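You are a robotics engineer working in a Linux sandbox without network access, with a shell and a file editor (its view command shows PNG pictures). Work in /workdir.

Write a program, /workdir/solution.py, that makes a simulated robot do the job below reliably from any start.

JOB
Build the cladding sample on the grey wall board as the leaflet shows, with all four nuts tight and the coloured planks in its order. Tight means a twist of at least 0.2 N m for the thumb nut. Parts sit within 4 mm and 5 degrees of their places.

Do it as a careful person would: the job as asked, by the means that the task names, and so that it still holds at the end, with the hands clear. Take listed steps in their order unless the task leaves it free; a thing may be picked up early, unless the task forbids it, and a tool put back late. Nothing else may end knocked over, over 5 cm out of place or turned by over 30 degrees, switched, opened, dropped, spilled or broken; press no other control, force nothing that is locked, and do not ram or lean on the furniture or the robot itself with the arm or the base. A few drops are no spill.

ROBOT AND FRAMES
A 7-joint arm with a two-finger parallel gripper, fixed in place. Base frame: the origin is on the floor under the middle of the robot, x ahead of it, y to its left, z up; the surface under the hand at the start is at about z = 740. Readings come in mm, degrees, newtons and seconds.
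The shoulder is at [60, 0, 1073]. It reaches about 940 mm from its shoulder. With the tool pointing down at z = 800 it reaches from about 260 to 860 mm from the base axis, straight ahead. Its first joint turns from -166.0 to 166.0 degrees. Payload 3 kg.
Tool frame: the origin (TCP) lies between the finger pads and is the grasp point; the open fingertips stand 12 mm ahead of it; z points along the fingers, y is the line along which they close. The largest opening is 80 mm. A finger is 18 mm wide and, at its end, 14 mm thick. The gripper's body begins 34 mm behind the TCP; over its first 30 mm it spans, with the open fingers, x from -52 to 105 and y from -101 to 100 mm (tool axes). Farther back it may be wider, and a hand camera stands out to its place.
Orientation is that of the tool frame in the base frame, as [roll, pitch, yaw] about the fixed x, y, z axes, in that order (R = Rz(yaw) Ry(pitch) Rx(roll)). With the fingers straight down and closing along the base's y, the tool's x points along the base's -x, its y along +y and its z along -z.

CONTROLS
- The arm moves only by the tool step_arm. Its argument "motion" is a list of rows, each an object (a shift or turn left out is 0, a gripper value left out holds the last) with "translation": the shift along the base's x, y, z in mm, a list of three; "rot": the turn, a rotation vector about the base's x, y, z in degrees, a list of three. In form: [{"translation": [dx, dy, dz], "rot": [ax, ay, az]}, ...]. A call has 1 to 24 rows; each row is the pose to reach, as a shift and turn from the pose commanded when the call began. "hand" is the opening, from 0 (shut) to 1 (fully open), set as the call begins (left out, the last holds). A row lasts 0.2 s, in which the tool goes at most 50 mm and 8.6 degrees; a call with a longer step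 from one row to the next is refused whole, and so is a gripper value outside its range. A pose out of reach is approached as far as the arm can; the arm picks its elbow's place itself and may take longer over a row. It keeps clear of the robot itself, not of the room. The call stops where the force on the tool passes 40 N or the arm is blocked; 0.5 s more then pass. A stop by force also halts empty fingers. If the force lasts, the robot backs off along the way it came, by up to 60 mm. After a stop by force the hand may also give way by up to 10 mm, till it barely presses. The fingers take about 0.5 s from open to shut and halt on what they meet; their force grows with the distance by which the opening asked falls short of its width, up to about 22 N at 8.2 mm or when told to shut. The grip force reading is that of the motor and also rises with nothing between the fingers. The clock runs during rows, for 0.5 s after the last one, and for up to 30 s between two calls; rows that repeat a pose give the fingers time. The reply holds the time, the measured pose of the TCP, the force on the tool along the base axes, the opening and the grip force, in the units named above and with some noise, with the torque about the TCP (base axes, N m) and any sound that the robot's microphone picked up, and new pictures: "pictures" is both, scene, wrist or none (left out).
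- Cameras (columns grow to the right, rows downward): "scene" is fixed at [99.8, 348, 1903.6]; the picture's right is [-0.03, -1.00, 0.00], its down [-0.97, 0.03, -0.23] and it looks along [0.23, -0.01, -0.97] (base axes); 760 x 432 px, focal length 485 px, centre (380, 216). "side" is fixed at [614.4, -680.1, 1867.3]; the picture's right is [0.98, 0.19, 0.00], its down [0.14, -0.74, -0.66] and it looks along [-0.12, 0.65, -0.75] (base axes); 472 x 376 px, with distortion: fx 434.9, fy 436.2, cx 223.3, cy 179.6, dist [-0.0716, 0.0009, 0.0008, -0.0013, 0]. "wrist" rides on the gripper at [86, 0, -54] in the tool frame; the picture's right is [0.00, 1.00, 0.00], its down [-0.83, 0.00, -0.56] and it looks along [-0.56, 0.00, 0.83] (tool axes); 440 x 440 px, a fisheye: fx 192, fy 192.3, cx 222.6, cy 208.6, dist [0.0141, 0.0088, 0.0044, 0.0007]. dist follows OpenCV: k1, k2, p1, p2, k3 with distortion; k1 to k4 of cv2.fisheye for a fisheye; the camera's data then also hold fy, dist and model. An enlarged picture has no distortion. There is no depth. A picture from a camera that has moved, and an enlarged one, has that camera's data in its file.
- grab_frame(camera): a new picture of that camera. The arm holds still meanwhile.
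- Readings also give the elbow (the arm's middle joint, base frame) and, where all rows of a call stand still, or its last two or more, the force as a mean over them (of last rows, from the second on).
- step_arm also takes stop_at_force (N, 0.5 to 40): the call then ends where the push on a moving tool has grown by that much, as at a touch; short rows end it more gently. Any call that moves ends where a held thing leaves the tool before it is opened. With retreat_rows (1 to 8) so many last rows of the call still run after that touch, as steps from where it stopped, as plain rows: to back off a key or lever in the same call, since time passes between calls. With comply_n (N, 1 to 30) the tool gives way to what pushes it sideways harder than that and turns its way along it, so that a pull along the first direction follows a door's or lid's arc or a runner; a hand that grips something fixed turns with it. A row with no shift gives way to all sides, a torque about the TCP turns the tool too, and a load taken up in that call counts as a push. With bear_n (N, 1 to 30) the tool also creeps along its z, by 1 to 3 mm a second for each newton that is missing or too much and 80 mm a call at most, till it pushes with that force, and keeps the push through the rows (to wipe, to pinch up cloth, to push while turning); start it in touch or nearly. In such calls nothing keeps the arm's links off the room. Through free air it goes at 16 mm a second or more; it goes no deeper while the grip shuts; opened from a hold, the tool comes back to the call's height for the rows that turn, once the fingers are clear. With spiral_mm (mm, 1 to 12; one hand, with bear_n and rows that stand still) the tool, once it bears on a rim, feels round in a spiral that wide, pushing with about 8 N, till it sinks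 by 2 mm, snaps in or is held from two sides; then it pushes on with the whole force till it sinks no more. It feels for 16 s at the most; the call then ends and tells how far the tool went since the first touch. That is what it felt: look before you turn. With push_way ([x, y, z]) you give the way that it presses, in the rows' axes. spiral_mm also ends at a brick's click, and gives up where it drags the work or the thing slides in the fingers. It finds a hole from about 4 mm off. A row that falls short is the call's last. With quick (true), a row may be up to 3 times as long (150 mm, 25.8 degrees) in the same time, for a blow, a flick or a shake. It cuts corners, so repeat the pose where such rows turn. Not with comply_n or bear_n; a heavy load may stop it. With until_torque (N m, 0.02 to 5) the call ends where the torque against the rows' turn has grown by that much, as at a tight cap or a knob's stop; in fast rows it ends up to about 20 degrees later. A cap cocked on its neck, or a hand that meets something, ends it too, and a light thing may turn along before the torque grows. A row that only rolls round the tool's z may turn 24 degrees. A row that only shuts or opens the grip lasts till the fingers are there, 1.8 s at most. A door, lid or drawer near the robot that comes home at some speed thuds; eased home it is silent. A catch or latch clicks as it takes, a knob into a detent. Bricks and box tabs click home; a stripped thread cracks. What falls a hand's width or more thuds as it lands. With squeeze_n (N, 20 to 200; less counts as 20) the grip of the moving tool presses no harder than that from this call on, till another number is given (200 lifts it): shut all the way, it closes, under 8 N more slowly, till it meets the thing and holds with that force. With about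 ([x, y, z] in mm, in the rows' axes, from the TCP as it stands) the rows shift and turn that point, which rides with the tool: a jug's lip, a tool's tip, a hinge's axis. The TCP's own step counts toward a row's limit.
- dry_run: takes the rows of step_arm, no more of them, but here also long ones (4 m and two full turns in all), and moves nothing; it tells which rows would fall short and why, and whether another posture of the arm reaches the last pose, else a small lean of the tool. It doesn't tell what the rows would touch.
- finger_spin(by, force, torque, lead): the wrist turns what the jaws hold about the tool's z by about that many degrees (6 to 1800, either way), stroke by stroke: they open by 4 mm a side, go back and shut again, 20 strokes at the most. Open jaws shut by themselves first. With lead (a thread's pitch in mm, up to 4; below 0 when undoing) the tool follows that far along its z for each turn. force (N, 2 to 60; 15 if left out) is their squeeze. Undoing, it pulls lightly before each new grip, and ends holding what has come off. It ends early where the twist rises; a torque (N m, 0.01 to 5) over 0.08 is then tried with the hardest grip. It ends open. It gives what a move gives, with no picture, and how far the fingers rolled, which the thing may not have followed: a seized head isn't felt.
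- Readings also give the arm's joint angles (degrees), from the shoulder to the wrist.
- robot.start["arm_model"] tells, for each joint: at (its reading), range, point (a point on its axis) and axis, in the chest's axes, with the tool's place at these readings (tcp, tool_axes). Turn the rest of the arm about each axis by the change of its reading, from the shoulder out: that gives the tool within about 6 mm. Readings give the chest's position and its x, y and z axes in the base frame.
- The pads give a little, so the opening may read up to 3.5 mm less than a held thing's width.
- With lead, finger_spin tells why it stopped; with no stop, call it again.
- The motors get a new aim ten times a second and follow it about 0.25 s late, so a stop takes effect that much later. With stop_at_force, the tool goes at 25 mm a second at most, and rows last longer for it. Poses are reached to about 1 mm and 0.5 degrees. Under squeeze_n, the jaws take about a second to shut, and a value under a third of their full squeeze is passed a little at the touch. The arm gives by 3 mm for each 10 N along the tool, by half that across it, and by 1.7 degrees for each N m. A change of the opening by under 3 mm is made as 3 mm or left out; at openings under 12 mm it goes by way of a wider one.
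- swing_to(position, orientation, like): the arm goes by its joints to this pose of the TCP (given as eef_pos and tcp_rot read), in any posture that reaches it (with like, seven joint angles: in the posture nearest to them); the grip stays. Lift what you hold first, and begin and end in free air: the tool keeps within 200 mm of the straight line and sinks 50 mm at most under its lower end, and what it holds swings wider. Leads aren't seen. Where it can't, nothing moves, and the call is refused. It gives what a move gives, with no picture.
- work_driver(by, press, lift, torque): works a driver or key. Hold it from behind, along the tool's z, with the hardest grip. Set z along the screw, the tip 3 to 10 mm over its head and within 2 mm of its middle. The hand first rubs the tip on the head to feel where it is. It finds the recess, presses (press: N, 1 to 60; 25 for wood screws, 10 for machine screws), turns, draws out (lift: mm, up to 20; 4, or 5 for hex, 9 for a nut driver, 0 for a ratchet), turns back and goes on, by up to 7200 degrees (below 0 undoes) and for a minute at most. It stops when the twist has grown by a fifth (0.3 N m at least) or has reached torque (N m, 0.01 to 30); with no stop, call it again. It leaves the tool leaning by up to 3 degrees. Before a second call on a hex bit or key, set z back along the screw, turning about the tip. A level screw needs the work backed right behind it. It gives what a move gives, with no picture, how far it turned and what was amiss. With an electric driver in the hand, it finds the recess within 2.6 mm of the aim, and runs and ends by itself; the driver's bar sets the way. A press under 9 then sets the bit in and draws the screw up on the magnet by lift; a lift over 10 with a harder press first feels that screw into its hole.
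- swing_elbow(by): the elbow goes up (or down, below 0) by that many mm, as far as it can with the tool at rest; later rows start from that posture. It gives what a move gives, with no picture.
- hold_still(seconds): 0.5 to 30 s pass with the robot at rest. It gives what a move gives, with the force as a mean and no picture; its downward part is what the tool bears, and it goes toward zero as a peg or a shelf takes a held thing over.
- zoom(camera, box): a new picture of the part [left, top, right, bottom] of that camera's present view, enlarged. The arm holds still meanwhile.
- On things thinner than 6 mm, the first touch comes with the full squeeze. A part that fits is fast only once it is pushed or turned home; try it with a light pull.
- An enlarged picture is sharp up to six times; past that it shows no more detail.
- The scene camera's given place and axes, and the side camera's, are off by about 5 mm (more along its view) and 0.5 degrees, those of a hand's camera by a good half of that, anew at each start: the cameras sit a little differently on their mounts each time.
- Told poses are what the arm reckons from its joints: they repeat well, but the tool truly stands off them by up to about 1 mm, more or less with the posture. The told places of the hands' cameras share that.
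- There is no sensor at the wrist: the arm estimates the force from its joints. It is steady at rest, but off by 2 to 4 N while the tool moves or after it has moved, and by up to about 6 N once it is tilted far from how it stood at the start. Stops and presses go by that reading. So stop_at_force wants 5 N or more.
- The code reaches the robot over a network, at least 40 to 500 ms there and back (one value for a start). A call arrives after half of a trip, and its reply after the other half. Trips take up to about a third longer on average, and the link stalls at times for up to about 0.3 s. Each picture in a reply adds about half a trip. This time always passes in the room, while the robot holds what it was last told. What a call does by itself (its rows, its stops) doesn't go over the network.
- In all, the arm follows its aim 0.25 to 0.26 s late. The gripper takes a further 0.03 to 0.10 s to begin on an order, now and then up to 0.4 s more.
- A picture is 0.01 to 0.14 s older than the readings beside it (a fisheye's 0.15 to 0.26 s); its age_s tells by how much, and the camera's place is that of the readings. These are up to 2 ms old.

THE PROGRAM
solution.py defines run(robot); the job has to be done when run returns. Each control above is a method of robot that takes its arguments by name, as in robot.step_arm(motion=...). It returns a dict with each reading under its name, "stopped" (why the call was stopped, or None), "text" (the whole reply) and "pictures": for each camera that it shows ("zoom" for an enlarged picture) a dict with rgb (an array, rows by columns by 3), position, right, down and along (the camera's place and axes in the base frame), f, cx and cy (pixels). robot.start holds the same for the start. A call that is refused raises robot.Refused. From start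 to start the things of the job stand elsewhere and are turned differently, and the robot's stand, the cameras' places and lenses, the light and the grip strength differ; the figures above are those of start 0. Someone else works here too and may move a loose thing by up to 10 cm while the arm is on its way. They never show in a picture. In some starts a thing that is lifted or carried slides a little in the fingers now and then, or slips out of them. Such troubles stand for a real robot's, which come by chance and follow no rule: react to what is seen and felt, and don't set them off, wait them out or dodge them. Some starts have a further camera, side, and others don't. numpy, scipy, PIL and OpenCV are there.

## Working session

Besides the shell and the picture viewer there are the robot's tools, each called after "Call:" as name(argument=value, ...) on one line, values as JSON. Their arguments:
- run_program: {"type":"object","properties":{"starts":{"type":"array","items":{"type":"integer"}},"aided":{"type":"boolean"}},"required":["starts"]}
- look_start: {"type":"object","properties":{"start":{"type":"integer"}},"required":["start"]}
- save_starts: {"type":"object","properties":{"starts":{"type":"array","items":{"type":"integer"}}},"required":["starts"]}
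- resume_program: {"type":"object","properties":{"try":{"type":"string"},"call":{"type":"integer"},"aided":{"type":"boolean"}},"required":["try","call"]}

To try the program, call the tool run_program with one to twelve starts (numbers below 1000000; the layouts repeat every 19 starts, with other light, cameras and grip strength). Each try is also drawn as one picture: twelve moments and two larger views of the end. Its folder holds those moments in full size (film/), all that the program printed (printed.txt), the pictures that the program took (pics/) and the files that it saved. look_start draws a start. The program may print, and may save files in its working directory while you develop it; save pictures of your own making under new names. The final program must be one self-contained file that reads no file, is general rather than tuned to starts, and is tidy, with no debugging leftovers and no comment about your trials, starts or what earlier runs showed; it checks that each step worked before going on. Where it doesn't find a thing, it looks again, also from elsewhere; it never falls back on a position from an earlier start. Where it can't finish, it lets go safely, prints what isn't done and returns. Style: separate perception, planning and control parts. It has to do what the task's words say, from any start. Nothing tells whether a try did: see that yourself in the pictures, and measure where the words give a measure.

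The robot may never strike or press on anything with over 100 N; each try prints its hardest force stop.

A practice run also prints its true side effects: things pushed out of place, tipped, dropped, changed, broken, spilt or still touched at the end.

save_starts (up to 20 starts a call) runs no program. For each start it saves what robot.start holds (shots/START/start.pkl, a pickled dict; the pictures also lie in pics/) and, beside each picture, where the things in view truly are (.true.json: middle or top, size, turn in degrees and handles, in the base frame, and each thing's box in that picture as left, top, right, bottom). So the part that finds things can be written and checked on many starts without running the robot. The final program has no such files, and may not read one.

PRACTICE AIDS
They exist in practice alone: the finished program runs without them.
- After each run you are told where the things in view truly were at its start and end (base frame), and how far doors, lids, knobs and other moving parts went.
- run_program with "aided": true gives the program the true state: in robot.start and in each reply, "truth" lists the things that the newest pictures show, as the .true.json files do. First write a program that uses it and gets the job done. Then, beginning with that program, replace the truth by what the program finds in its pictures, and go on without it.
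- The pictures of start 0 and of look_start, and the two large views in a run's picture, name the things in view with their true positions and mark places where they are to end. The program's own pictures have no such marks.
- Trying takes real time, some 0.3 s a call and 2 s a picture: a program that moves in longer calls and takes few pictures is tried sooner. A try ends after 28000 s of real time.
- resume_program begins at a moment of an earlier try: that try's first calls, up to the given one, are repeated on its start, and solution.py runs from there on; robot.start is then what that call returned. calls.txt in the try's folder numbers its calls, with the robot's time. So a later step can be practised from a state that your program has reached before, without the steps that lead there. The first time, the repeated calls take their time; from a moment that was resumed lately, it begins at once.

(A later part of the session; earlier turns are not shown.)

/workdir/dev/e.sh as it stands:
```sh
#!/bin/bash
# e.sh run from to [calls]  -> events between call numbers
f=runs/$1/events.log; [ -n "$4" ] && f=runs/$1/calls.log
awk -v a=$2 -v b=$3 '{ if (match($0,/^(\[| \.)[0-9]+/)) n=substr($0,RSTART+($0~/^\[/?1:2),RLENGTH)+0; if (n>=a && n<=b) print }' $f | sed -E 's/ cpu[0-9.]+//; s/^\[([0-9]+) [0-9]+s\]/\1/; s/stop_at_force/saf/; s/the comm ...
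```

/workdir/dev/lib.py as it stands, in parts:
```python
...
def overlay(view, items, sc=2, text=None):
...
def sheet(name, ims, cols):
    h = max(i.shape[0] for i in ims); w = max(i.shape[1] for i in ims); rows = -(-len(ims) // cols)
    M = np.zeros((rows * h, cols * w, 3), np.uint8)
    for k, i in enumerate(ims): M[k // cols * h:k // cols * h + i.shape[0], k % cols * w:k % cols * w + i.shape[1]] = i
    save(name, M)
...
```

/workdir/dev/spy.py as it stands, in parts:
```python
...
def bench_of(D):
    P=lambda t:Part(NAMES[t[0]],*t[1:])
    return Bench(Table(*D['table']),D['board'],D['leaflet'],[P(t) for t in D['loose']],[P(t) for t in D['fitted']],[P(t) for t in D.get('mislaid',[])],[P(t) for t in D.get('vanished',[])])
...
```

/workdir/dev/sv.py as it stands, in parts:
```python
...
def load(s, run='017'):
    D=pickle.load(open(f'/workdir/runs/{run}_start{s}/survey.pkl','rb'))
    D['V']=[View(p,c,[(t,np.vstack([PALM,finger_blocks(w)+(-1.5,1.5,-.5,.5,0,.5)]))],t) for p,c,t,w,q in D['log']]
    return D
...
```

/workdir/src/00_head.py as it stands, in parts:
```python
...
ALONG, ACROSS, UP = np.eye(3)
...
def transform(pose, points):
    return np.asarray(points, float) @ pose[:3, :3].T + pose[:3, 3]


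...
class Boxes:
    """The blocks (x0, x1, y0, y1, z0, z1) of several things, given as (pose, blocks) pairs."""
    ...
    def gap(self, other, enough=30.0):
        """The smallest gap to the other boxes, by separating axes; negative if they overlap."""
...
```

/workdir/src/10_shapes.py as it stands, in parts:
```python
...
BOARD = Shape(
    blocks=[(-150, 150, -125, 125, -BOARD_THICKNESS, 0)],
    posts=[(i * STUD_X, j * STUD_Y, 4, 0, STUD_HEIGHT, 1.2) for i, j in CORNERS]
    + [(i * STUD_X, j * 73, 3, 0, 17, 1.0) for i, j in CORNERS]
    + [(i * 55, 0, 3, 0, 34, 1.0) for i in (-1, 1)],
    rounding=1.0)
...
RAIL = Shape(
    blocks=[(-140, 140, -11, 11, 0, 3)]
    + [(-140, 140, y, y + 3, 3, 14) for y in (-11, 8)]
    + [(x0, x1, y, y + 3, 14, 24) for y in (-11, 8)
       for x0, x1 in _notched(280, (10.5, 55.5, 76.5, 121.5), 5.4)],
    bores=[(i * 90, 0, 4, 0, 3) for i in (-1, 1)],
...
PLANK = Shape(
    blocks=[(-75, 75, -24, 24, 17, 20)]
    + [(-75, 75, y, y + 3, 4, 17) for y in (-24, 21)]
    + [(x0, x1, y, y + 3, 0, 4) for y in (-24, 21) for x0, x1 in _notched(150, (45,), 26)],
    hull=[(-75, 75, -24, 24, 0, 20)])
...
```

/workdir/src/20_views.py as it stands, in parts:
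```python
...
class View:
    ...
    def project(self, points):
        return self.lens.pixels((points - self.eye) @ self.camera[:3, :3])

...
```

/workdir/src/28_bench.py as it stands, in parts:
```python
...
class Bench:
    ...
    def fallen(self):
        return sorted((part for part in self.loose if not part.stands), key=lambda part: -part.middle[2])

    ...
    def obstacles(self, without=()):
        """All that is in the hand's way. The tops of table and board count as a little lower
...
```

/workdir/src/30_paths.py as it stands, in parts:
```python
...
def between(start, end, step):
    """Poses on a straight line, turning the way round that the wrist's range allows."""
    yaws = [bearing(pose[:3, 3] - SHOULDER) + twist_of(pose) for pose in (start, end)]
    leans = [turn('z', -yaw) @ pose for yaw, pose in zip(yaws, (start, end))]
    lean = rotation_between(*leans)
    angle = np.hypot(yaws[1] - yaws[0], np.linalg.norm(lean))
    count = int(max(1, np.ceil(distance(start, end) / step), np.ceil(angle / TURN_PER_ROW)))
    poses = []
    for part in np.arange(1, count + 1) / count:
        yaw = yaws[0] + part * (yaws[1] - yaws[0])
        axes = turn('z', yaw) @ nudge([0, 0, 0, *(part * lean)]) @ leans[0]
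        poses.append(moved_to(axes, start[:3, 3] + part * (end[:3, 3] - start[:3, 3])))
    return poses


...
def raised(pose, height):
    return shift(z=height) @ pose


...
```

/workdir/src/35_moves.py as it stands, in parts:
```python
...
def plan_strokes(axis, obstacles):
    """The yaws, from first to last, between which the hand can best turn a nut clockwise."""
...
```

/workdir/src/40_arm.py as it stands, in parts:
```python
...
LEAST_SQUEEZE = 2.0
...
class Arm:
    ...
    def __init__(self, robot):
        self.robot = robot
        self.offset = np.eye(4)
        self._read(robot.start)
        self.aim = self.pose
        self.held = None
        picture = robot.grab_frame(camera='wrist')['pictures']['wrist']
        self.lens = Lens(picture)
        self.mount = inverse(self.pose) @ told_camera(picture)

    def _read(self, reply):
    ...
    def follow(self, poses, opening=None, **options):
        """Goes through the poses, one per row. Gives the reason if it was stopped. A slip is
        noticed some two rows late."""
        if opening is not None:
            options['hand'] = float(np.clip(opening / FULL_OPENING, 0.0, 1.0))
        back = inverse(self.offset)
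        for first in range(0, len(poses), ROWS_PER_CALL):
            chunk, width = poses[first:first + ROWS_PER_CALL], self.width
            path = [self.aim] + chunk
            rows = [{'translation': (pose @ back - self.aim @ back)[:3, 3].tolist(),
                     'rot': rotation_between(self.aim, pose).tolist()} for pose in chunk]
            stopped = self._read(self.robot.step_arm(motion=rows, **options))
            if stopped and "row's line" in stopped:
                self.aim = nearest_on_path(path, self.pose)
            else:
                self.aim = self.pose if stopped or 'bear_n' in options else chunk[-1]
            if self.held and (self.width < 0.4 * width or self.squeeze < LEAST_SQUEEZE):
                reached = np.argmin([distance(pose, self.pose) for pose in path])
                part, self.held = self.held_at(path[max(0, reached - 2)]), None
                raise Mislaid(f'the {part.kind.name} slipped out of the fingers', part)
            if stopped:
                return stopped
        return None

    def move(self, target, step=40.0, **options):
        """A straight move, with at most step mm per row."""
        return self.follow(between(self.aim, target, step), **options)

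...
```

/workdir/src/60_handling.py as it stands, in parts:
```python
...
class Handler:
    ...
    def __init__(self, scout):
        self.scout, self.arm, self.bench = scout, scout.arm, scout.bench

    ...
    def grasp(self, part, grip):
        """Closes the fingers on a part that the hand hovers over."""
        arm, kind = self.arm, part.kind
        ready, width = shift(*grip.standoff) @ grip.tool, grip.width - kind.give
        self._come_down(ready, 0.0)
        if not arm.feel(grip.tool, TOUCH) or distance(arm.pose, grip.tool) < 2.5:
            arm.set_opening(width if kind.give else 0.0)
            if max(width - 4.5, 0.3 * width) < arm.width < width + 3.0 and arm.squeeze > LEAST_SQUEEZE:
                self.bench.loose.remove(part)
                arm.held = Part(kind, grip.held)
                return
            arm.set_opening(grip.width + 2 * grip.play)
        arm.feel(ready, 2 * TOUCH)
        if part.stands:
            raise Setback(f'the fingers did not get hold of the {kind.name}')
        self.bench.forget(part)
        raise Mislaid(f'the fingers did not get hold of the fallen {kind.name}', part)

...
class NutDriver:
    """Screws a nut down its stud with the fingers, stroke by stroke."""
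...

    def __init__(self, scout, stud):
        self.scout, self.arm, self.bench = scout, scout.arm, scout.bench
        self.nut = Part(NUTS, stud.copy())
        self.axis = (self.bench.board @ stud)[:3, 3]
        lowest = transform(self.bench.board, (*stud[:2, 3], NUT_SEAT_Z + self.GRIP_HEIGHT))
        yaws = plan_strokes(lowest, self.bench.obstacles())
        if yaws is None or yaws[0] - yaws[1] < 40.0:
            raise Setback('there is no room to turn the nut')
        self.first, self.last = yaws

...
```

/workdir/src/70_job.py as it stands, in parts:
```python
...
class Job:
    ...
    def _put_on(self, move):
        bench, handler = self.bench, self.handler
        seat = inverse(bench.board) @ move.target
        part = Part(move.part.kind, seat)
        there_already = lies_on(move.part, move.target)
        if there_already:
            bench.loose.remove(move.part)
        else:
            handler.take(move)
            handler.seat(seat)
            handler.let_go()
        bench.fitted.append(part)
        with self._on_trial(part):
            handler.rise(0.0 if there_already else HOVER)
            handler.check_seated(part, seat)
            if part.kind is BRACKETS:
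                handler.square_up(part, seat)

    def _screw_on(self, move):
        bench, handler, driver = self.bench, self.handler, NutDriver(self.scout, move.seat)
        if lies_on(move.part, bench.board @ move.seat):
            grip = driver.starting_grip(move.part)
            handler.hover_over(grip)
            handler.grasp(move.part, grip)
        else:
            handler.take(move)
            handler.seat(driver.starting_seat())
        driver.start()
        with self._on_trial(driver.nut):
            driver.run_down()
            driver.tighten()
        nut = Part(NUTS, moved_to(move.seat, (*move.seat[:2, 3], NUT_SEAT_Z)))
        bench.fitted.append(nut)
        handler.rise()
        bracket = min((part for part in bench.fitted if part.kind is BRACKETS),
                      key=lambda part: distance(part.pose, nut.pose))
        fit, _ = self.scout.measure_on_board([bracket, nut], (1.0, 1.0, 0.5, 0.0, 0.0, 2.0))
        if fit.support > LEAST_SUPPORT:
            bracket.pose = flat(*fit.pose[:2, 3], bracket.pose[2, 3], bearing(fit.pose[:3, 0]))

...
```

```bash
cd /workdir && python3 - <<'E'
def edit(p,*pairs):
    s=open(p).read()
    for a,b in pairs:
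        assert a in s,a
        s=s.replace(a,b)
    open(p,'w').write(s)
edit('src/40_arm.py',("""            if self.held and (self.width < 0.4 * width or self.squeeze < LEAST_SQUEEZE):
""","""            if self.held and not self.bears_on(0.4 * width):
"""),("""    def move(self, target, step=40.0, **options):
""",'''    def bears_on(self, least_width):
        """Whether the fingers press on something. Foam gives by jerks, so a weak reading is taken again."""
        if self.squeeze < LEAST_SQUEEZE:
            self._read(self.robot.hold_still(seconds=1.0))
        return self.width > least_width and self.squeeze >= LEAST_SQUEEZE

    def move(self, target, step=40.0, **options):
'''),("""        self.held = None
        self.follow([self.aim] * 3, opening)
""","""        self.held = None
        if self.follow([self.aim] * 3, opening):
            self.follow([self.aim] * 5, opening)
"""))
edit('src/60_handling.py',("""            if max(width - 4.5, 0.3 * width) < arm.width < width + 3.0 and arm.squeeze > LEAST_SQUEEZE:
""","""            if arm.bears_on(max(width - 4.5, 0.3 * width)) and arm.width < width + 3.0:
"""),("def __init__(self, scout, stud):","def __init__(self, scout, stud, obstacles):"),("yaws = plan_strokes(lowest, self.bench.obstacles())","yaws = plan_strokes(lowest, obstacles)"))
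edit('src/70_job.py',("""        bench, handler, driver = self.bench, self.handler, NutDriver(self.scout, move.seat)
""","""        bench, handler = self.bench, self.handler
        driver = NutDriver(self.scout, move.seat, bench.obstacles(without=[move.part]))
"""))
E
cat > dev/ed.py <<'E'
def edit(p,*pairs):
    p='/workdir/src/'+p; s=open(p).read()
    for a,b in pairs:
        assert s.count(a)==1,(s.count(a),a)
        s=s.replace(a,b)
    open(p,'w').write(s)
E
W=230 dev/e.sh 033_start54 955 970 calls | grep -v "^swing" | cut -c1-220 | head -48
```

```text
 .955  2 {'hand': 0.42} p[288.0, 391.8, 830.7] w34.3 g0 F[1.9, 4.1, -0.2] T-0.18 q[73, 12, -13, 153, -9, 4, 23]  
 .956  11 {'saf': 10.0} p[287.5, 391.7, 785.9] w34.3 g0 F[2.0, 4.2, 0.9] T-0.08 q[71, 21, -11, 151, -8, -3, 23]  
 .957  6 {'saf': 10.0} p[291.6, 396.1, 758.5] w34.3 g0 F[1.1, 2.5, 1.1] T-0.03 q[72, 27, -11, 148, -8, -7, 23]  
957 feel False off[-0.5 0.0 0.2] w34.3
 .958  3 {'hand': 0.0} p[291.6, 396.0, 758.1] w23.8 g28 F[1.1, 2.6, 0.9] T-0.03 q[72, 27, -11, 148, -8, -7, 23]  
 .959  3 {'saf': 20.0} p[291.6, 396.4, 769.4] w23.8 g28 F[1.2, 3.0, -2.4] T-0.27 q[72, 25, -11, 149, -8, -5, 23]  
959 feel False off[-0.5 0.3 -0.9] w23.8
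 .960  2  p[291.5, 396.2, 783.2] w23.8 g28 F[0.3, 3.3, -3.0] T-0.12 q[72, 22, -12, 150, -8, -3, 23]  
 .961  17  p[296.9, 472.1, 886.8] w23.8 g28 F[0.1, 2.6, 1.1] T0.15 q[58, 50, -2, 75, 17, 116, -52]  
962 inhand rail d[-0.1 0.0 0.7 0.0 0.6 0.1] sup0.93 n286
 .963  2  p[296.7, 471.9, 881.6] w23.8 g28 F[1.0, 2.0, 1.1] T0.10 q[58, 51, -2, 75, 18, 115, -52]  
 .964  8 {'saf': 7.0} p[296.6, 471.3, 860.2] w23.8 g28 F[1.3, 1.9, 2.9] T0.00 q[57, 53, -1, 75, 17, 113, -53]  
964 feel False off[-0.1 -0.2 0.5] w23.8
 .965  3 {'hand': 0.42} p[296.5, 471.3, 859.9] w33.7 g0 F[1.3, 2.3, 2.0] T0.01 q[57, 52, -1, 75, 17, 113, -53]  
 .966  7 {'saf': 20.0} p[317.5, 488.7, 873.4] w33.7 g0 F[1.6, 2.6, 1.2] T-0.11 q[56, 57, -1, 64, 17, 119, -52]  
966 feel False off[0.2 0.2 -0.0] w33.7
966 SETBACK the rail was left to settle at 239.4 534.8 804.6 11.6 -33.5 -42.5
 .967  3 {'saf': 20.0} p[317.2, 488.5, 885.7] w33.7 g0 F[1.6, 2.6, 1.4] T-0.05 q[56, 56, -1, 65, 17, 120, -51]  
967 feel False off[-0.1 0.0 0.3] w33.7
 .968  4  p[317.5, 488.3, 943.8] w33.7 g0 F[0.6, 0.9, 2.6] T-0.07 q[55, 51, 0, 64, 17, 125, -49]  
969 GIVEUP Traceback (most recent call last):
  File "/workdir/src/70_job.py", line 66, in _fit_one
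    self._advance(kind)
    ~~~~~~~~~~~~~^^^^^^
  File "/workdir/dev/spy.py", line 95, in adv
    pickle.dump(state(job),open('s%04d.pkl'%R[0].n,'wb')); log('ADVANCE '+kind.name); return old(job,kind)
                                                                                             ~~~^^^^^^^^^^
  File "/workdir/src/70_job.py", line 107, in _advance
    self.handler.set_down(move.target)
    ~~~~~~~~~~~~~~~~~~~~~^^^^^^^^^^^^^
  File "/workdir/src/60_handling.py", line 88, in set_down
    raise Mislaid(f'the {kind.name} was left to settle', part)
lib.Mislaid: the rail was left to settle

During handling of the above exception, another exception occurred:

Traceback (most recent call last):
  File "/workdir/src/70_job.py", line 199, in run
    job.do()
    ~~~~~~^^
  File "/workdir/src/70_job.py", line 27, in do
    self.build()
    ~~~~~~~~~~^^
  File "/workdir/src/70_job.py", line 37, in build
    self._fit_one(kind)
    ~~~~~~~~~~~~~^^^^^^
  File "/workdir/src/70_job.py", line 68, in _fit_one
    self._recover(setback)
```

```bash
cd /workdir && python3 - <<'E'
import sys; sys.path.insert(0,'dev')
from ed import edit
edit('30_paths.py',("angle = np.hypot(yaws[1] - yaws[0], np.linalg.norm(lean))","angle = np.linalg.norm(lean + (yaws[1] - yaws[0]) * UP)"))
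E
dev/e.sh 033_start52 1015 1130 | grep -v "take_in\|round at\|ADVANCE" | awk '!(/rescue|plan/ && seen[$2 $3 $4 $5 $6]++ && 0)' | cut -c1-150 | head -44; echo; dev/e.sh 033_start51 885 1040 | grep "rescue\|FOUND\|SETBACK\|inhand" | uniq -f1 | cut -c1-150;  echo; dev/e.sh 033_start58 1130 1300 | grep "rescue\|FOUND\|SETBACK\|inhand" | uniq -f1 | cut -c1-150
```

```text
1031 feel False off[-0.3 0.0 -0.3] w32.2
1033 board d[0.1 -0.1 -0.8 0.2] sup0.70 n801
1033 onboard bracket d[-0.2 -1.4 0.1 0.0 0.0 -0.8] z10.1 sup0.75 n263; thumb nut d[0.1 0.2 -0.3 0.0 0.0 0.0] z13.7 sup0.84 n172
1033 plan slab seat c0.9 tilt-0 tw31 s0.00 w52 p6.0 at 675.6 50.9 740.0 35.8 391.7 413.1 760.0 45.0
1036 close slab d[-0.3 -0.3 0.0 -0.1] sup1.00 n362
1036 plan slab seat c0.1 tilt-0 tw31 s0.00 w52 p6.0 at 675.3 50.4 740.0 35.8 391.7 413.1 760.0 45.0
1039 feel False off[0.3 0.2 0.7] w64.4
1041 feel False off[-0.2 -0.2 -0.1] w46.2
1043 INJECT drop slab
1045 SETBACK the slab slipped (injected) at 639.9 95.8 839.0 0.0 -0.0 36.9
1046 feel False off[0.3 -0.1 0.3] w0.0
1065 FOUND slab m0.97 mid[667.5 61.8 765.5] up[-0.0 10.0 0.1] stands False
1065 rescue roll0 lay incl63 roll55 up[4.4 3.7 8.2]
1065 plan slab table c7.1 tilt-12 tw32 s0.14 w40 p5.0 at 679.7 46.0 765.4 -142.1 78.1 583.7 806.6 -57.9
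1067 rescue roll0 lay incl63 roll55 up[4.4 3.7 8.2]
1067 plan slab table c7.1 tilt-12 tw32 s0.14 w40 p5.0 at 679.6 45.9 765.4 -142.2 99.3 604.8 806.6 -58.0
1070 feel False off[-0.1 0.0 0.0] w50.0
1072 feel False off[-0.4 0.8 0.8] w34.4
1079 inhand slab d[-12.1 -0.4 7.7 -0.0 -0.3 0.1] sup0.99 n146
1081 feel False off[-0.0 0.1 -0.8] w34.8
1083 feel False off[0.2 -0.3 -0.4] w51.4
1083 SETBACK the slab was left to settle at 99.0 605.2 803.7 8.6 -34.9 -50.9
1084 feel False off[0.0 -0.3 -0.2] w51.4
1102 FOUND slab m0.96 mid[88.1 579.0 765.7] up[-0.0 10.0 0.0] stands False
1102 rescue roll0 lay incl63 roll55 up[4.4 3.7 8.2]
1102 plan slab table c2.2 tilt-12 tw42 s0.22 w40 p5.0 at 103.6 591.6 765.7 -50.9 98.8 603.2 806.7 -66.6
1104 rescue roll0 lay incl63 roll55 up[4.4 3.7 8.2]
1104 plan slab table c2.2 tilt-12 tw42 s0.22 w40 p5.0 at 103.6 591.6 765.7 -50.9 98.8 603.2 806.7 -66.6
1107 feel False off[0.6 -0.1 0.1] w49.6
1109 feel False off[0.3 -0.3 0.1] w34.4
1112 inhand slab d[-14.0 -0.4 8.1 0.0 0.4 0.2] sup1.00 n149
1114 feel False off[-0.4 0.5 0.2] w34.4
1116 feel False off[0.1 0.0 -0.7] w51.4
1116 SETBACK the slab was left to settle at 98.3 603.6 804.9 6.0 -36.2 -58.8
1117 feel False off[0.2 0.4 -0.2] w51.4

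890 FOUND rail m0.89 mid[348.5 275.7 768.8] up[-1.2 -0.9 9.9] stands False
890 rescue roll5 lay incl7 roll0 up[0.0 -0.0 10.0]
893 rescue roll-5 lay incl7 roll-0 up[0.0 -0.0 10.0]
896 rescue roll5 lay incl7 roll0 up[0.0 -0.0 10.0]
904 inhand rail d[3.1 -0.1 -1.0 -0.0 1.7 0.2] sup0.81 n625
909 SETBACK the rail was left to settle at 224.6 428.9 758.3 -0.0 -0.0 -135.7
929 FOUND rail m0.97 mid[210.2 445.2 750.7] up[-0.0 10.0 0.1] stands False
929 rescue roll1 lay incl63 roll55 up[4.4 3.7 8.2]
944 inhand rail d[-0.5 0.1 -0.1 -0.0 -0.4 0.3] sup0.90 n310
948 SETBACK the rail was left to settle at 167.4 406.1 804.3 10.1 -33.9 -45.5
966 FOUND rail m0.93 mid[146.9 388.3 751.4] up[-0.0 10.0 -0.4] stands False
966 rescue roll-2 lay incl61 roll55 up[-4.8 3.1 8.2]
976 inhand rail d[-0.2 -0.1 0.1 -0.0 0.2 0.2] sup0.86 n284
980 SETBACK the rail was left to settle at 159.2 414.6 809.8 30.6 18.4 -49.0
997 FOUND rail m0.88 mid[152.7 420.0 754.0] up[0.1 0.3 10.0] stands False
997 rescue roll1 lay incl0 roll-0 up[0.1 -0.0 10.0]
1007 inhand rail d[0.5 -0.0 2.6 0.0 0.3 0.2] sup0.79 n718
1026 inhand rail d[-0.4 -0.0 -0.2 0.0 -0.0 0.1] sup0.80 n766

1139 inhand green plank d[0.6 -0.0 0.4 -0.0 -0.4 0.0] sup0.88 n232
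1158 SETBACK the plank slipped (injected) at 638.3 348.0 884.0 -0.1 0.1 -169.1
1178 FOUND red plank m0.79 mid[614.3 301.5 752.1] up[-0.1 0.9 -10.0] stands False
1192 FOUND red plank m0.73 mid[614.8 301.4 750.4] up[0.0 0.7 -10.0] stands False
1192 rescue roll4 lay incl0 roll0 up[0.0 0.0 -10.0]
1202 inhand red plank d[0.8 -0.7 1.3 0.0 -0.6 -0.3] sup0.74 n407
1206 SETBACK the red plank was left to settle at 649.2 288.3 759.3 73.3 -164.3 0.1
1227 FOUND red plank m0.81 mid[647.1 290.6 753.8] up[0.1 0.0 -10.0] stands False
1227 rescue roll0 lay incl0 roll0 up[0.1 0.0 -10.0]
1237 inhand red plank d[-0.3 -0.7 7.2 -0.0 -3.4 -0.6] sup0.69 n422
1241 SETBACK the red plank was left to settle at 649.6 288.7 760.8 72.7 -164.4 -0.0
1261 FOUND red plank m0.78 mid[650.5 290.5 749.7] up[-0.1 0.1 -10.0] stands False
1275 FOUND red plank m0.74 mid[649.2 292.0 752.9] up[-0.1 -0.0 -10.0] stands False
1275 rescue roll-0 lay incl0 roll-0 up[-0.1 0.0 -10.0]
1277 SETBACK the fallen red plank has shifted at 649.2 291.9 762.9 -75.0 163.1 0.2
1298 FOUND red plank m0.78 mid[649.5 291.6 753.0] up[-0.1 -0.3 -10.0] stands False
```

```bash
cd /workdir && W=230 dev/e.sh 033_start51 903 910 calls | grep -v "^swing" | cut -c1-200; grep -h "passed its limit\|blocked" runs/033_*/calls.log | cut -c1-150; grep -l "passed its limit\|blocked" runs/033_*/calls.log
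```

```text
 .903  14  p[224.8, 428.9, 779.5] w21.7 g40 F[-0.5, 1.1, -0.1] T-0.10 q[52, 23, 15, 140, -9, 24, 29]  
904 inhand rail d[3.1 -0.1 -1.0 -0.0 1.7 0.2] sup0.81 n625
 .905  2  p[227.0, 431.5, 773.8] w21.7 g40 F[-0.3, 1.3, -2.3] T-0.02 q[53, 24, 14, 139, -10, 22, 30]  
 .906  8 {'saf': 7.0} p[227.1, 431.4, 772.2] w21.7 g40 F[0.0, 1.8, -3.7] T-0.07 q[53, 24, 14, 140, -10, 22, 30] stopped in row 3: the force on the tool changed by as much as was aske 
 .907  7 {'saf': 7.0} p[227.3, 431.5, 771.5] w22.0 g40 F[-0.5, 1.2, -2.9] T-0.06 q[53, 25, 14, 139, -10, 22, 30] stopped in row 2: the force on the tool changed by as much as was aske 
907 feel True off[0.3 0.1 20.1] w22.0
 .908  3 {'hand': 0.4} p[227.3, 431.6, 771.7] w31.9 g0 F[-0.7, 1.5, -1.5] T-0.05 q[53, 24, 14, 139, -10, 22, 30]  
 .909  6 {'saf': 20.0} p[228.7, 432.7, 802.0] w31.9 g0 F[-0.1, 1.2, -3.5] T-0.18 q[51, 20, 16, 140, -8, 26, 28]  
909 feel False off[-0.2 -0.6 0.6] w31.9
909 SETBACK the rail was left to settle at 224.6 428.9 758.3 -0.0 -0.0 -135.7
 .910  3 {'saf': 20.0} p[228.8, 433.3, 813.5] w31.9 g0 F[-0.1, 0.5, -1.2] T-0.21 q[50, 18, 16, 140, -6, 27, 28]  
910 feel False off[-0.1 -0.0 0.1] w31.9
 .182  3 {'hand': 0.61} p[595.7, 357.2, 772.8] w49.0 g0 F[-0.1, -0.6, -1.6] T-0.09 q[28, 42, 6, 104, -7, 35, -6] stopped in row 2: the force on the to
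 .765  3 {'hand': 0.0} p[508.7, 216.2, 797.0] w26.1 g28 F[-1.7, 3.1, 1.2] T-0.13 q[19, 23, 6, 136, -6, 22, -66] stopped in row 1: the force on the too
runs/033_start51/calls.log
runs/033_start54/calls.log
```

```bash
cd /workdir && W=260 dev/e.sh 033_start51 150 186 calls | grep -v "^swing" | sed -E 's/ T-?[0-9.]+ q\[[^]]*\]//' | cut -c1-170 | tail -42; W=260 dev/e.sh 033_start54 755 768 calls | grep -v "^swing" | sed -E 's/ T-?[0-9.]+ q\[[^]]*\]//' | cut -c1-170
```

```text
 .158 swing_to 0 {'position': [308.8648248586376, 724.3552162258602, 781.3484368087685], 'orientation': [179.96545374052337, 23.150019737839166, -97.90882400600184], 'lik
159 inhand pad d[-0.4 0.0 -0.3 -0.0 0.3 -0.0] sup0.97 n159
 .160  2  p[309.2, 724.0, 775.8] w57.7 g40 F[0.4, 0.5, 0.1]  
 .161  8 {'saf': 7.0} p[308.9, 724.3, 756.1] w57.7 g40 F[-0.8, -0.5, 2.7]  
161 feel False off[-0.1 0.4 2.2] w57.7
 .162  3 {'hand': 0.85} p[308.9, 724.0, 754.8] w67.6 g0 F[-0.5, -1.4, 1.5]  
 .163  3 {'saf': 20.0} p[309.1, 724.0, 765.9] w67.6 g0 F[0.8, -0.3, -1.7]  
163 feel False off[0.1 0.1 0.0] w67.6
 .164  4  p[309.6, 723.9, 824.0] w67.6 g0 F[0.7, -0.8, -1.9]  
165 take_in missing ['white plank', 'rail']
166 close pad d[-0.4 -0.1 0.0 0.0] sup1.00 n185
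166 ADVANCE pad
166 plan pad seat c0.7 tilt-0 tw-78 s0.35 w40 p6.0 at 309.2 725.8 740.0 -97.4 595.7 357.2 760.0 -45.4
 .167  13 {'hand': 0.65} p[309.4, 726.3, 824.3] w51.5 g0 F[-0.3, 0.5, -1.6]  
 .168 swing_to 0 {'position': [309.48627262273374, 725.8698900581356, 823.7834651233754], 'orientation': [-179.96997404618912, 0.02997402379027896, 172.49917905049153], '
 .169 swing_to 0 {'position': [309.48627262273374, 725.8698900581356, 823.7834651233754], 'orientation': [-179.96997404618912, 0.02997402379027896, 172.49917905049153], '
170 take_in missing ['white plank', 'rail']
171 close pad d[-0.1 -0.1 0.0 -0.1] sup1.00 n176
171 plan pad seat c0.4 tilt-0 tw-79 s0.35 w40 p6.0 at 309.1 725.9 740.0 -97.5 595.7 357.2 760.0 -45.4
 .172  2 {'hand': 0.65} p[309.2, 725.6, 823.5] w51.5 g0 F[-0.8, 0.8, 0.1]  
 .173  10 {'saf': 10.0} p[309.5, 726.2, 779.0] w51.5 g0 F[0.5, -0.2, -0.9]  
 .174  6 {'saf': 10.0} p[309.3, 725.6, 753.6] w51.5 g0 F[-0.6, 0.8, 0.2]  
174 feel False off[-0.1 -0.2 0.0] w51.5
 .175  3 {'hand': 0.0} p[309.5, 725.8, 753.2] w39.1 g40 F[0.2, 1.3, 0.6]  
 .176  3 {'saf': 20.0} p[309.4, 726.0, 764.9] w39.1 g40 F[0.9, -0.3, -2.4]  
176 feel False off[-0.0 0.2 -0.7] w39.1
 .177  2  p[309.4, 725.6, 778.5] w39.1 g40 F[-0.2, 0.2, -0.8]  
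 .178  22  p[596.3, 357.4, 818.1] w39.1 g40 F[-0.9, -0.8, -0.9]  
179 inhand pad d[-0.0 -0.0 -0.3 -0.0 -0.1 -0.0] sup0.99 n148
179 board d[-0.2 -0.4 -0.0 0.0] sup0.97 n126
 .180  5 {'saf': 10.0} p[595.6, 357.2, 800.5] w39.1 g40 F[-0.8, -0.3, 0.7]  
 .181  15 {'saf': 7.0} p[595.9, 357.4, 773.3] w39.1 g40 F[-2.6, -0.8, 3.5]  
181 feel False off[0.3 0.1 2.1] w39.1
 .182  3 {'hand': 0.61} p[595.7, 357.2, 772.8] w49.0 g0 F[-0.1, -0.6, -1.6] stopped in row 2: the force on the tool passed its limit at 40 N (the  
 .183  3 {'saf': 20.0} p[595.9, 357.4, 784.0] w49.0 g0 F[-0.4, 0.3, -1.2]  
183 feel False off[0.2 0.2 -0.8] w49.0
 .184  4  p[596.2, 357.6, 842.4] w49.0 g0 F[-0.3, -1.3, -1.7]  
185 board d[0.1 0.2 -0.7 0.1] sup0.88 n289
185 onboard pad d[0.1 -0.2 0.8 0.6 0.1 -0.0] z0.8 sup0.92 n176
185 ADVANCE bracket
185 plan bracket seat c0.7 tilt-0 tw-10 s0.00 w40 p6.0 at 287.1 581.4 740.0 -30.9 459.2 475.7 770.0 -45.3
 .186  11 {'hand': 0.65} p[277.4, 565.3, 841.7] w52.1 g0 F[0.2, 0.0, 0.3]  
 .755  3 {'hand': 0.4} p[511.6, 216.2, 796.8] w32.3 g0 F[-0.5, 2.1, 0.5]  
 .756  9 {'quick': True, 'hand': 0.4} p[511.0, 216.7, 797.0] w32.3 g0 F[1.1, 2.8, 1.0]  
 .757  3 {'hand': 0.0} p[510.0, 216.6, 796.7] w27.1 g28 F[-2.6, 2.8, 1.3]  
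 .758  13 {'until_torque': 0.32} p[511.1, 215.2, 796.3] w27.1 g28 F[-0.7, 0.4, -1.0]  
 .759  3 {'hand': 0.4} p[511.5, 216.0, 797.1] w32.0 g0 F[0.9, 3.0, 0.2]  
 .760  9 {'quick': True, 'hand': 0.4} p[511.3, 216.7, 797.3] w32.0 g0 F[1.0, 2.5, 1.1]  
 .761  3 {'hand': 0.0} p[509.1, 216.8, 797.4] w26.4 g28 F[-3.8, 1.2, 2.6]  
 .762  13 {'until_torque': 0.32} p[510.6, 215.3, 797.3] w26.4 g28 F[-3.8, 1.2, 2.0]  
 .763  3 {'hand': 0.4} p[510.6, 215.3, 797.3] w32.3 g0 F[0.3, 2.5, 0.0]  
 .764  9 {'quick': True, 'hand': 0.4} p[511.6, 216.6, 797.4] w32.3 g0 F[0.9, 2.1, 1.0]  
 .765  3 {'hand': 0.0} p[508.7, 216.2, 797.0] w26.1 g28 F[-1.7, 3.1, 1.2] stopped in row 1: the force on the tool passed its limit at 40 N (the  
 .766  13 {'until_torque': 0.32} p[512.6, 215.1, 796.7] w26.4 g27 F[1.5, -0.1, 1.2]  
 .767  3 {'hand': 0.4} p[512.0, 216.4, 796.7] w32.3 g0 F[1.3, 2.4, 0.4]  
 .768  9 {'quick': True, 'hand': 0.4} p[511.1, 216.6, 797.0] w33.0 g1 F[-1.5, 3.1, 1.5]  
```

```bash
cd /workdir && grep "board d\[" runs/033_start51/events.log | awk '{s=$0; gsub(/.*d\[|\].*/,"",s); split(s,a," "); if (a[1]^2+a[2]^2>5 || a[4]^2>0.6) print}' | cut -c1-80; grep SETBACK runs/033_start51/events.log | cut -c1-100; python3 - <<'E'
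import glob,pickle,numpy as np
last=None
for f in sorted(glob.glob('/workdir/runs/033_start51/s*.pkl')):
    b=pickle.load(open(f,'rb'))['board']; v=np.r_[b[:2,3],np.degrees(np.arctan2(b[1,0],b[0,0]))]
    if last is None or abs(v-last).max()>1.5: print(f[-9:],v.round(1))
    last=v
E
W=260 dev/e.sh 033_start54 690 790 calls | grep -v "^swing" | grep "until_torque\|onboard\|board d\|SETBACK\|ADVANCE\|bear_n" | sed -E 's/ q\[[^]]*\]//' | cut -c1-150
```

```text
[48 88s] SETBACK the pad slipped (injected) at 324.7 494.5 804.0 -0.0 -0.0 -59.7
[102 184s] SETBACK the pad slipped (injected) at 342.8 360.3 804.0 -0.0 0.0 134.5
[200 348s] SETBACK the bracket slipped (injected) at 335.9 551.6 806.3 -0.0 0.0 -35.2
[283 500s] SETBACK the bracket slipped (injected) at 356.9 383.1 829.1 -0.1 0.0 166.5
[316 563s] SETBACK the bracket was left to settle at 303.7 629.5 750.1 9.7 41.6 149.2
[415 741s] SETBACK the nut slipped (injected) at 457.4 382.2 834.0 0.0 -0.0 41.3
[611 1148s] SETBACK the nut slipped (injected) at 444.1 296.3 864.1 -0.1 0.1 -2.9
[808 1562s] SETBACK the slab slipped (injected) at 648.4 174.3 839.0 -0.0 -0.0 76.7
[874 1682s] SETBACK the rail slipped (injected) at 368.4 386.0 839.0 -0.0 0.1 -0.0
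[909 1779s] SETBACK the rail was left to settle at 224.6 428.9 758.3 -0.0 -0.0 -135.7
[948 1861s] SETBACK the rail was left to settle at 167.4 406.1 804.3 10.1 -33.9 -45.5
[980 1934s] SETBACK the rail was left to settle at 159.2 414.6 809.8 30.6 18.4 -49.0
[1062 2090s] SETBACK the plank slipped (injected) at 557.8 273.2 884.0 0.0 -0.1 93.1
[1148 2240s] SETBACK the plank slipped (injected) at 531.4 104.7 884.0 -0.0 0.2 172.8
    pickle.dump(dict(state(job),setback=(str(s),isinstance(s,Mislaid) and (s.part.kind.name,s.part.p
s0034.pkl [468.6 358.2 -45.4]
s0929.pkl [462.2 407.2 -59.3]
700 board d[0.1 -0.8 -0.4 0.1] sup0.80 n809
 .703  14 {'bear_n': 6.0} p[510.2, 215.7, 801.0] w26.4 g28 F[-0.5, 2.3, 2.9] T-0.03  
705 board d[-0.3 0.6 -0.5 -0.1] sup0.79 n454
705 onboard thumb nut d[0.6 -0.2 -0.8 0.0 0.0 0.0] z20.9 sup0.94 n184
719 board d[-0.1 0.1 -0.4 -0.1] sup0.74 n455
719 onboard thumb nut d[0.9 0.0 -2.4 0.0 0.0 -0.0] z18.5 sup0.90 n181
733 board d[0.1 -0.1 -0.4 0.1] sup0.78 n467
733 onboard thumb nut d[1.0 0.2 -2.3 0.0 0.0 -0.0] z16.2 sup0.90 n181
743 board d[-0.1 -0.2 -0.5 -0.0] sup0.82 n452
743 onboard thumb nut d[1.0 0.1 -1.4 0.0 0.0 -0.0] z14.7 sup0.90 n182
 .746  13 {'until_torque': 0.26} p[510.3, 215.4, 795.7] w27.1 g28 F[0.8, 2.2, 0.2] T0.00  
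 .750  13 {'until_torque': 0.26} p[510.5, 215.7, 795.9] w26.7 g28 F[0.0, 2.6, 0.3] T0.00 stopped in row 11: the torque grew by the amount asked; the c
 .754  13 {'until_torque': 0.32} p[511.0, 215.2, 796.4] w26.4 g28 F[-2.5, 0.2, 1.0] T-0.11  
 .758  13 {'until_torque': 0.32} p[511.1, 215.2, 796.3] w27.1 g28 F[-0.7, 0.4, -1.0] T-0.01  
 .762  13 {'until_torque': 0.32} p[510.6, 215.3, 797.3] w26.4 g28 F[-3.8, 1.2, 2.0] T0.07  
 .766  13 {'until_torque': 0.32} p[512.6, 215.1, 796.7] w26.4 g27 F[1.5, -0.1, 1.2] T-0.14  
 .770  13 {'until_torque': 0.32} p[510.0, 216.6, 795.8] w26.7 g28 F[0.2, 4.0, -0.1] T-0.08 stopped in row 5: the torque grew by the amount asked; the 
774 board d[0.2 -0.9 -0.7 -0.0] sup0.73 n771
774 onboard bracket d[0.1 -0.2 -0.1 0.0 0.0 0.5] z9.9 sup0.64 n235; thumb nut d[-0.4 -0.1 -0.8 0.0 0.0 -0.0] z13.2 sup0.90 n172
774 ADVANCE thumb nut
789 board d[0.3 -0.3 -0.5 -0.1] sup0.85 n516
```

```bash
cd /workdir && W=260 dev/e.sh 033_start51 890 904 calls | grep -v "^swing\|swing_to\|rescue" | sed -E 's/ T-?[0-9.]+ q\[[^]]*\]//' | cut -c1-170; python3 - <<'E'
import sys; sys.path.insert(0,'/workdir/dev')
import lib,spy
from lib import *
ims=[cv2.imread('runs/033_start51/'+f)[:,:,::-1] for f in ('v0890_round0a.jpg','v0890_round2a.jpg','v0904_hand.jpg','v0929_round0a.jpg')]
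sheet('pics/a.png',[cv2.resize(i,(440,440)) for i in ims],4)
E
```

```text
890 round at 368.4 386.0 740.0
890 FOUND rail m0.89 mid[348.5 275.7 768.8] up[-1.2 -0.9 9.9] stands False
890 take_in missing []
890 take_in missing []
890 ADVANCE rail
890 plan rail table c2.0 tilt-5 tw-39 s0.11 w22 p5.0 at 349.9 276.9 756.9 -175.6 224.2 428.7 740.0 -135.3
 .891  24 {'hand': 0.4} p[350.1, 277.1, 846.9] w32.2 g0 F[1.4, 2.1, -1.7]  
 .892  2 {'hand': 0.4} p[349.7, 273.0, 844.6] w32.2 g0 F[1.6, 0.7, 0.4]  
893 plan rail table c2.0 tilt-5 tw141 s0.11 w22 p5.0 at 350.2 276.7 756.9 -175.8 224.2 428.7 740.0 -135.5
 .894  24 {'hand': 0.4} p[349.6, 272.7, 844.2] w32.2 g0 F[-0.6, 2.5, -1.1]  
896 plan rail table c2.0 tilt-5 tw-39 s0.11 w22 p5.0 at 350.3 277.0 756.9 -175.8 224.2 428.7 740.0 -135.4
 .897  24 {'hand': 0.4} p[349.7, 272.7, 844.7] w32.2 g0 F[0.1, 1.2, -1.2]  
 .898  11 {'saf': 10.0} p[349.4, 273.3, 799.2] w32.2 g0 F[-0.7, 1.0, 1.1]  
 .899  6 {'saf': 10.0} p[350.1, 275.8, 771.4] w32.2 g0 F[-0.6, 0.6, -0.9]  
899 feel False off[0.5 0.3 0.1] w32.2
 .900  3 {'hand': 0.0} p[349.2, 275.0, 771.6] w21.7 g40 F[-0.9, 1.3, -0.6]  
 .901  3 {'saf': 20.0} p[349.1, 275.3, 782.1] w21.7 g40 F[0.0, 1.1, -4.9]  
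901 feel False off[-0.5 -0.2 -1.2] w21.7
 .902  4  p[349.4, 275.7, 826.3] w21.7 g40 F[-0.9, 1.7, -5.0]  
 .903  14  p[224.8, 428.9, 779.5] w21.7 g40 F[-0.5, 1.1, -0.1]  
904 inhand rail d[3.1 -0.1 -1.0 -0.0 1.7 0.2] sup0.81 n625
```

View /workdir/pics/a.png

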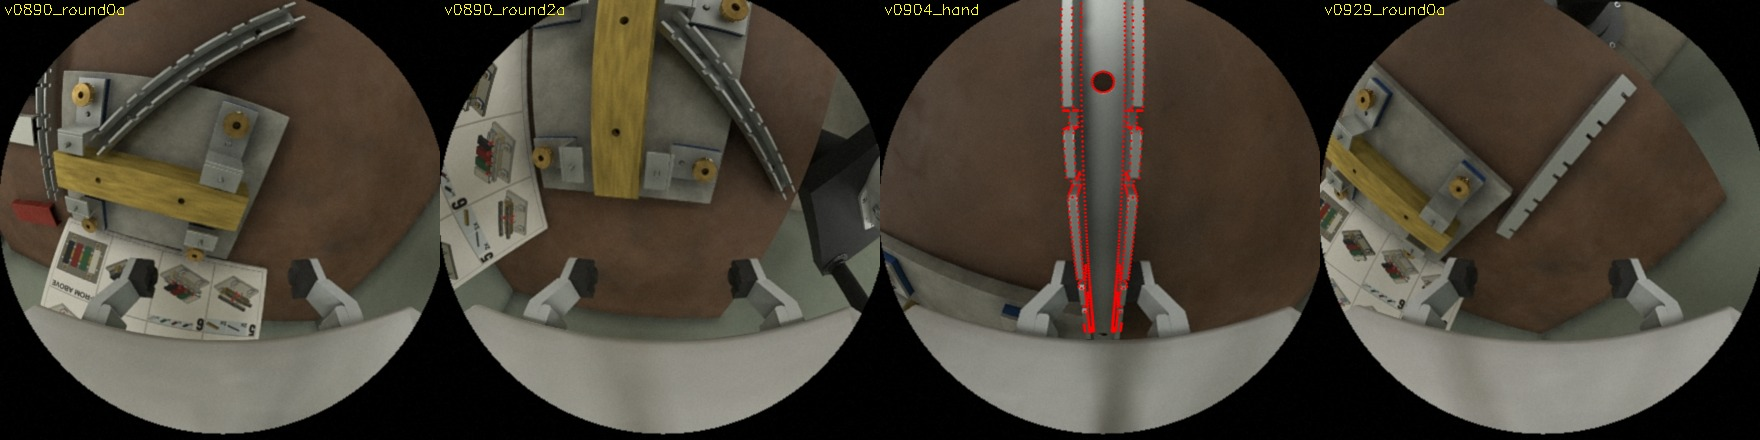

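```bash
cd /workdir && python3 - <<'E'
import sys; sys.path.insert(0,'/workdir/dev')
import lib,spy
from lib import *
b=spy.bench_of(pickle.load(open('runs/033_start51/s0890.pkl','rb'))); p=b.fallen()[0]; ob=b.obstacles(without=[p])
print([round(Boxes([(raised(p.pose,h),p.kind.shape.hull)]).gap(ob),1) for h in range(0,70,5)])
ims=[]
for n in ('0890_round0a','0890_round2a','0904_hand','0929_round0a'):
    v=pickle.load(open(f'runs/033_start51/v{n}.pkl','rb'))[0]; ims.append(cv2.resize(overlay(v,[(BOARD,b.board),(RAIL,p.pose,(0,255,0))]),(440,440),interpolation=cv2.INTER_AREA))
sheet('pics/a.png',ims,4)
E
```

```text
[2.2, 2.7, -0.7, -2.5, -2.6, -2.6, -2.6, -2.7, 2.2, 7.1, 12.0, 14.3, 16.1, 21.0]
```

View /workdir/pics/a.png

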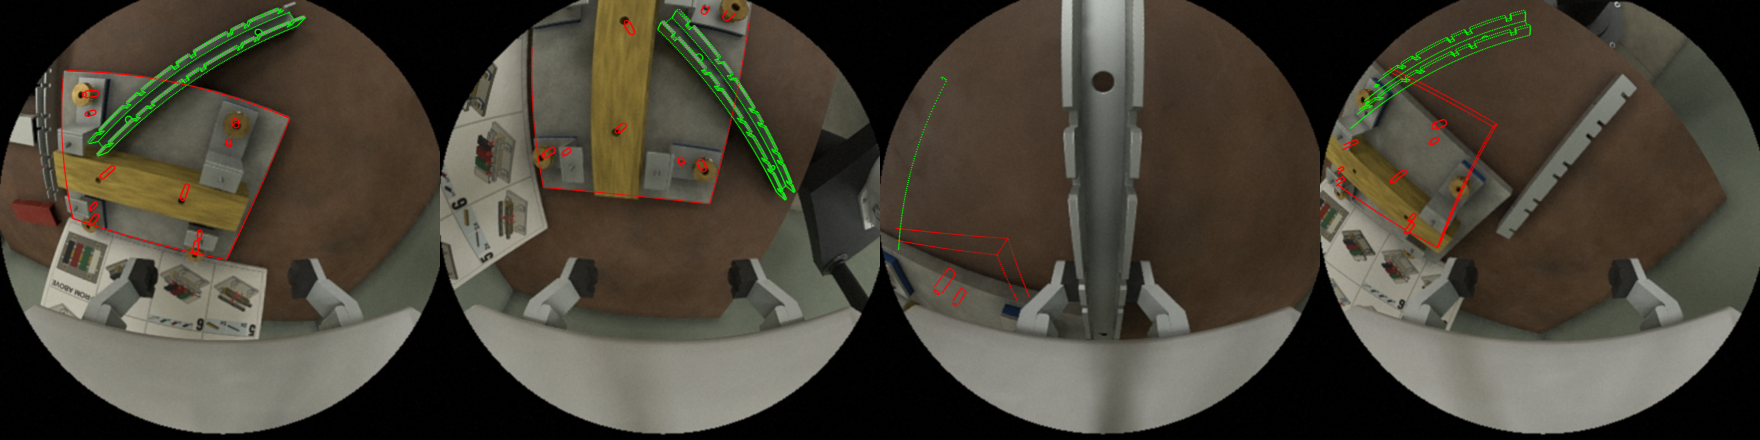

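```bash
cd /workdir && python3 - <<'E'
import sys; sys.path.insert(0,'/workdir/dev')
import lib,spy
from lib import *
ims=[]
for n in ('1227_round0b','1227_round1b','1227_round2b'):
    v,it=pickle.load(open(f'runs/033_start58/v{n}.pkl','rb')); p=it[0][1]; c=v.project(transform(p,PLANK.middle))
    for items in ([],[(PLANK,p,(0,255,255))]):
        im=overlay(v,items,sc=2); ims.append(cv2.getRectSubPix(im,(560,560),tuple(2*c)))
sheet('pics/a.png',ims[::2]+ims[1::2],3)
E
```

```text
(no output)
```

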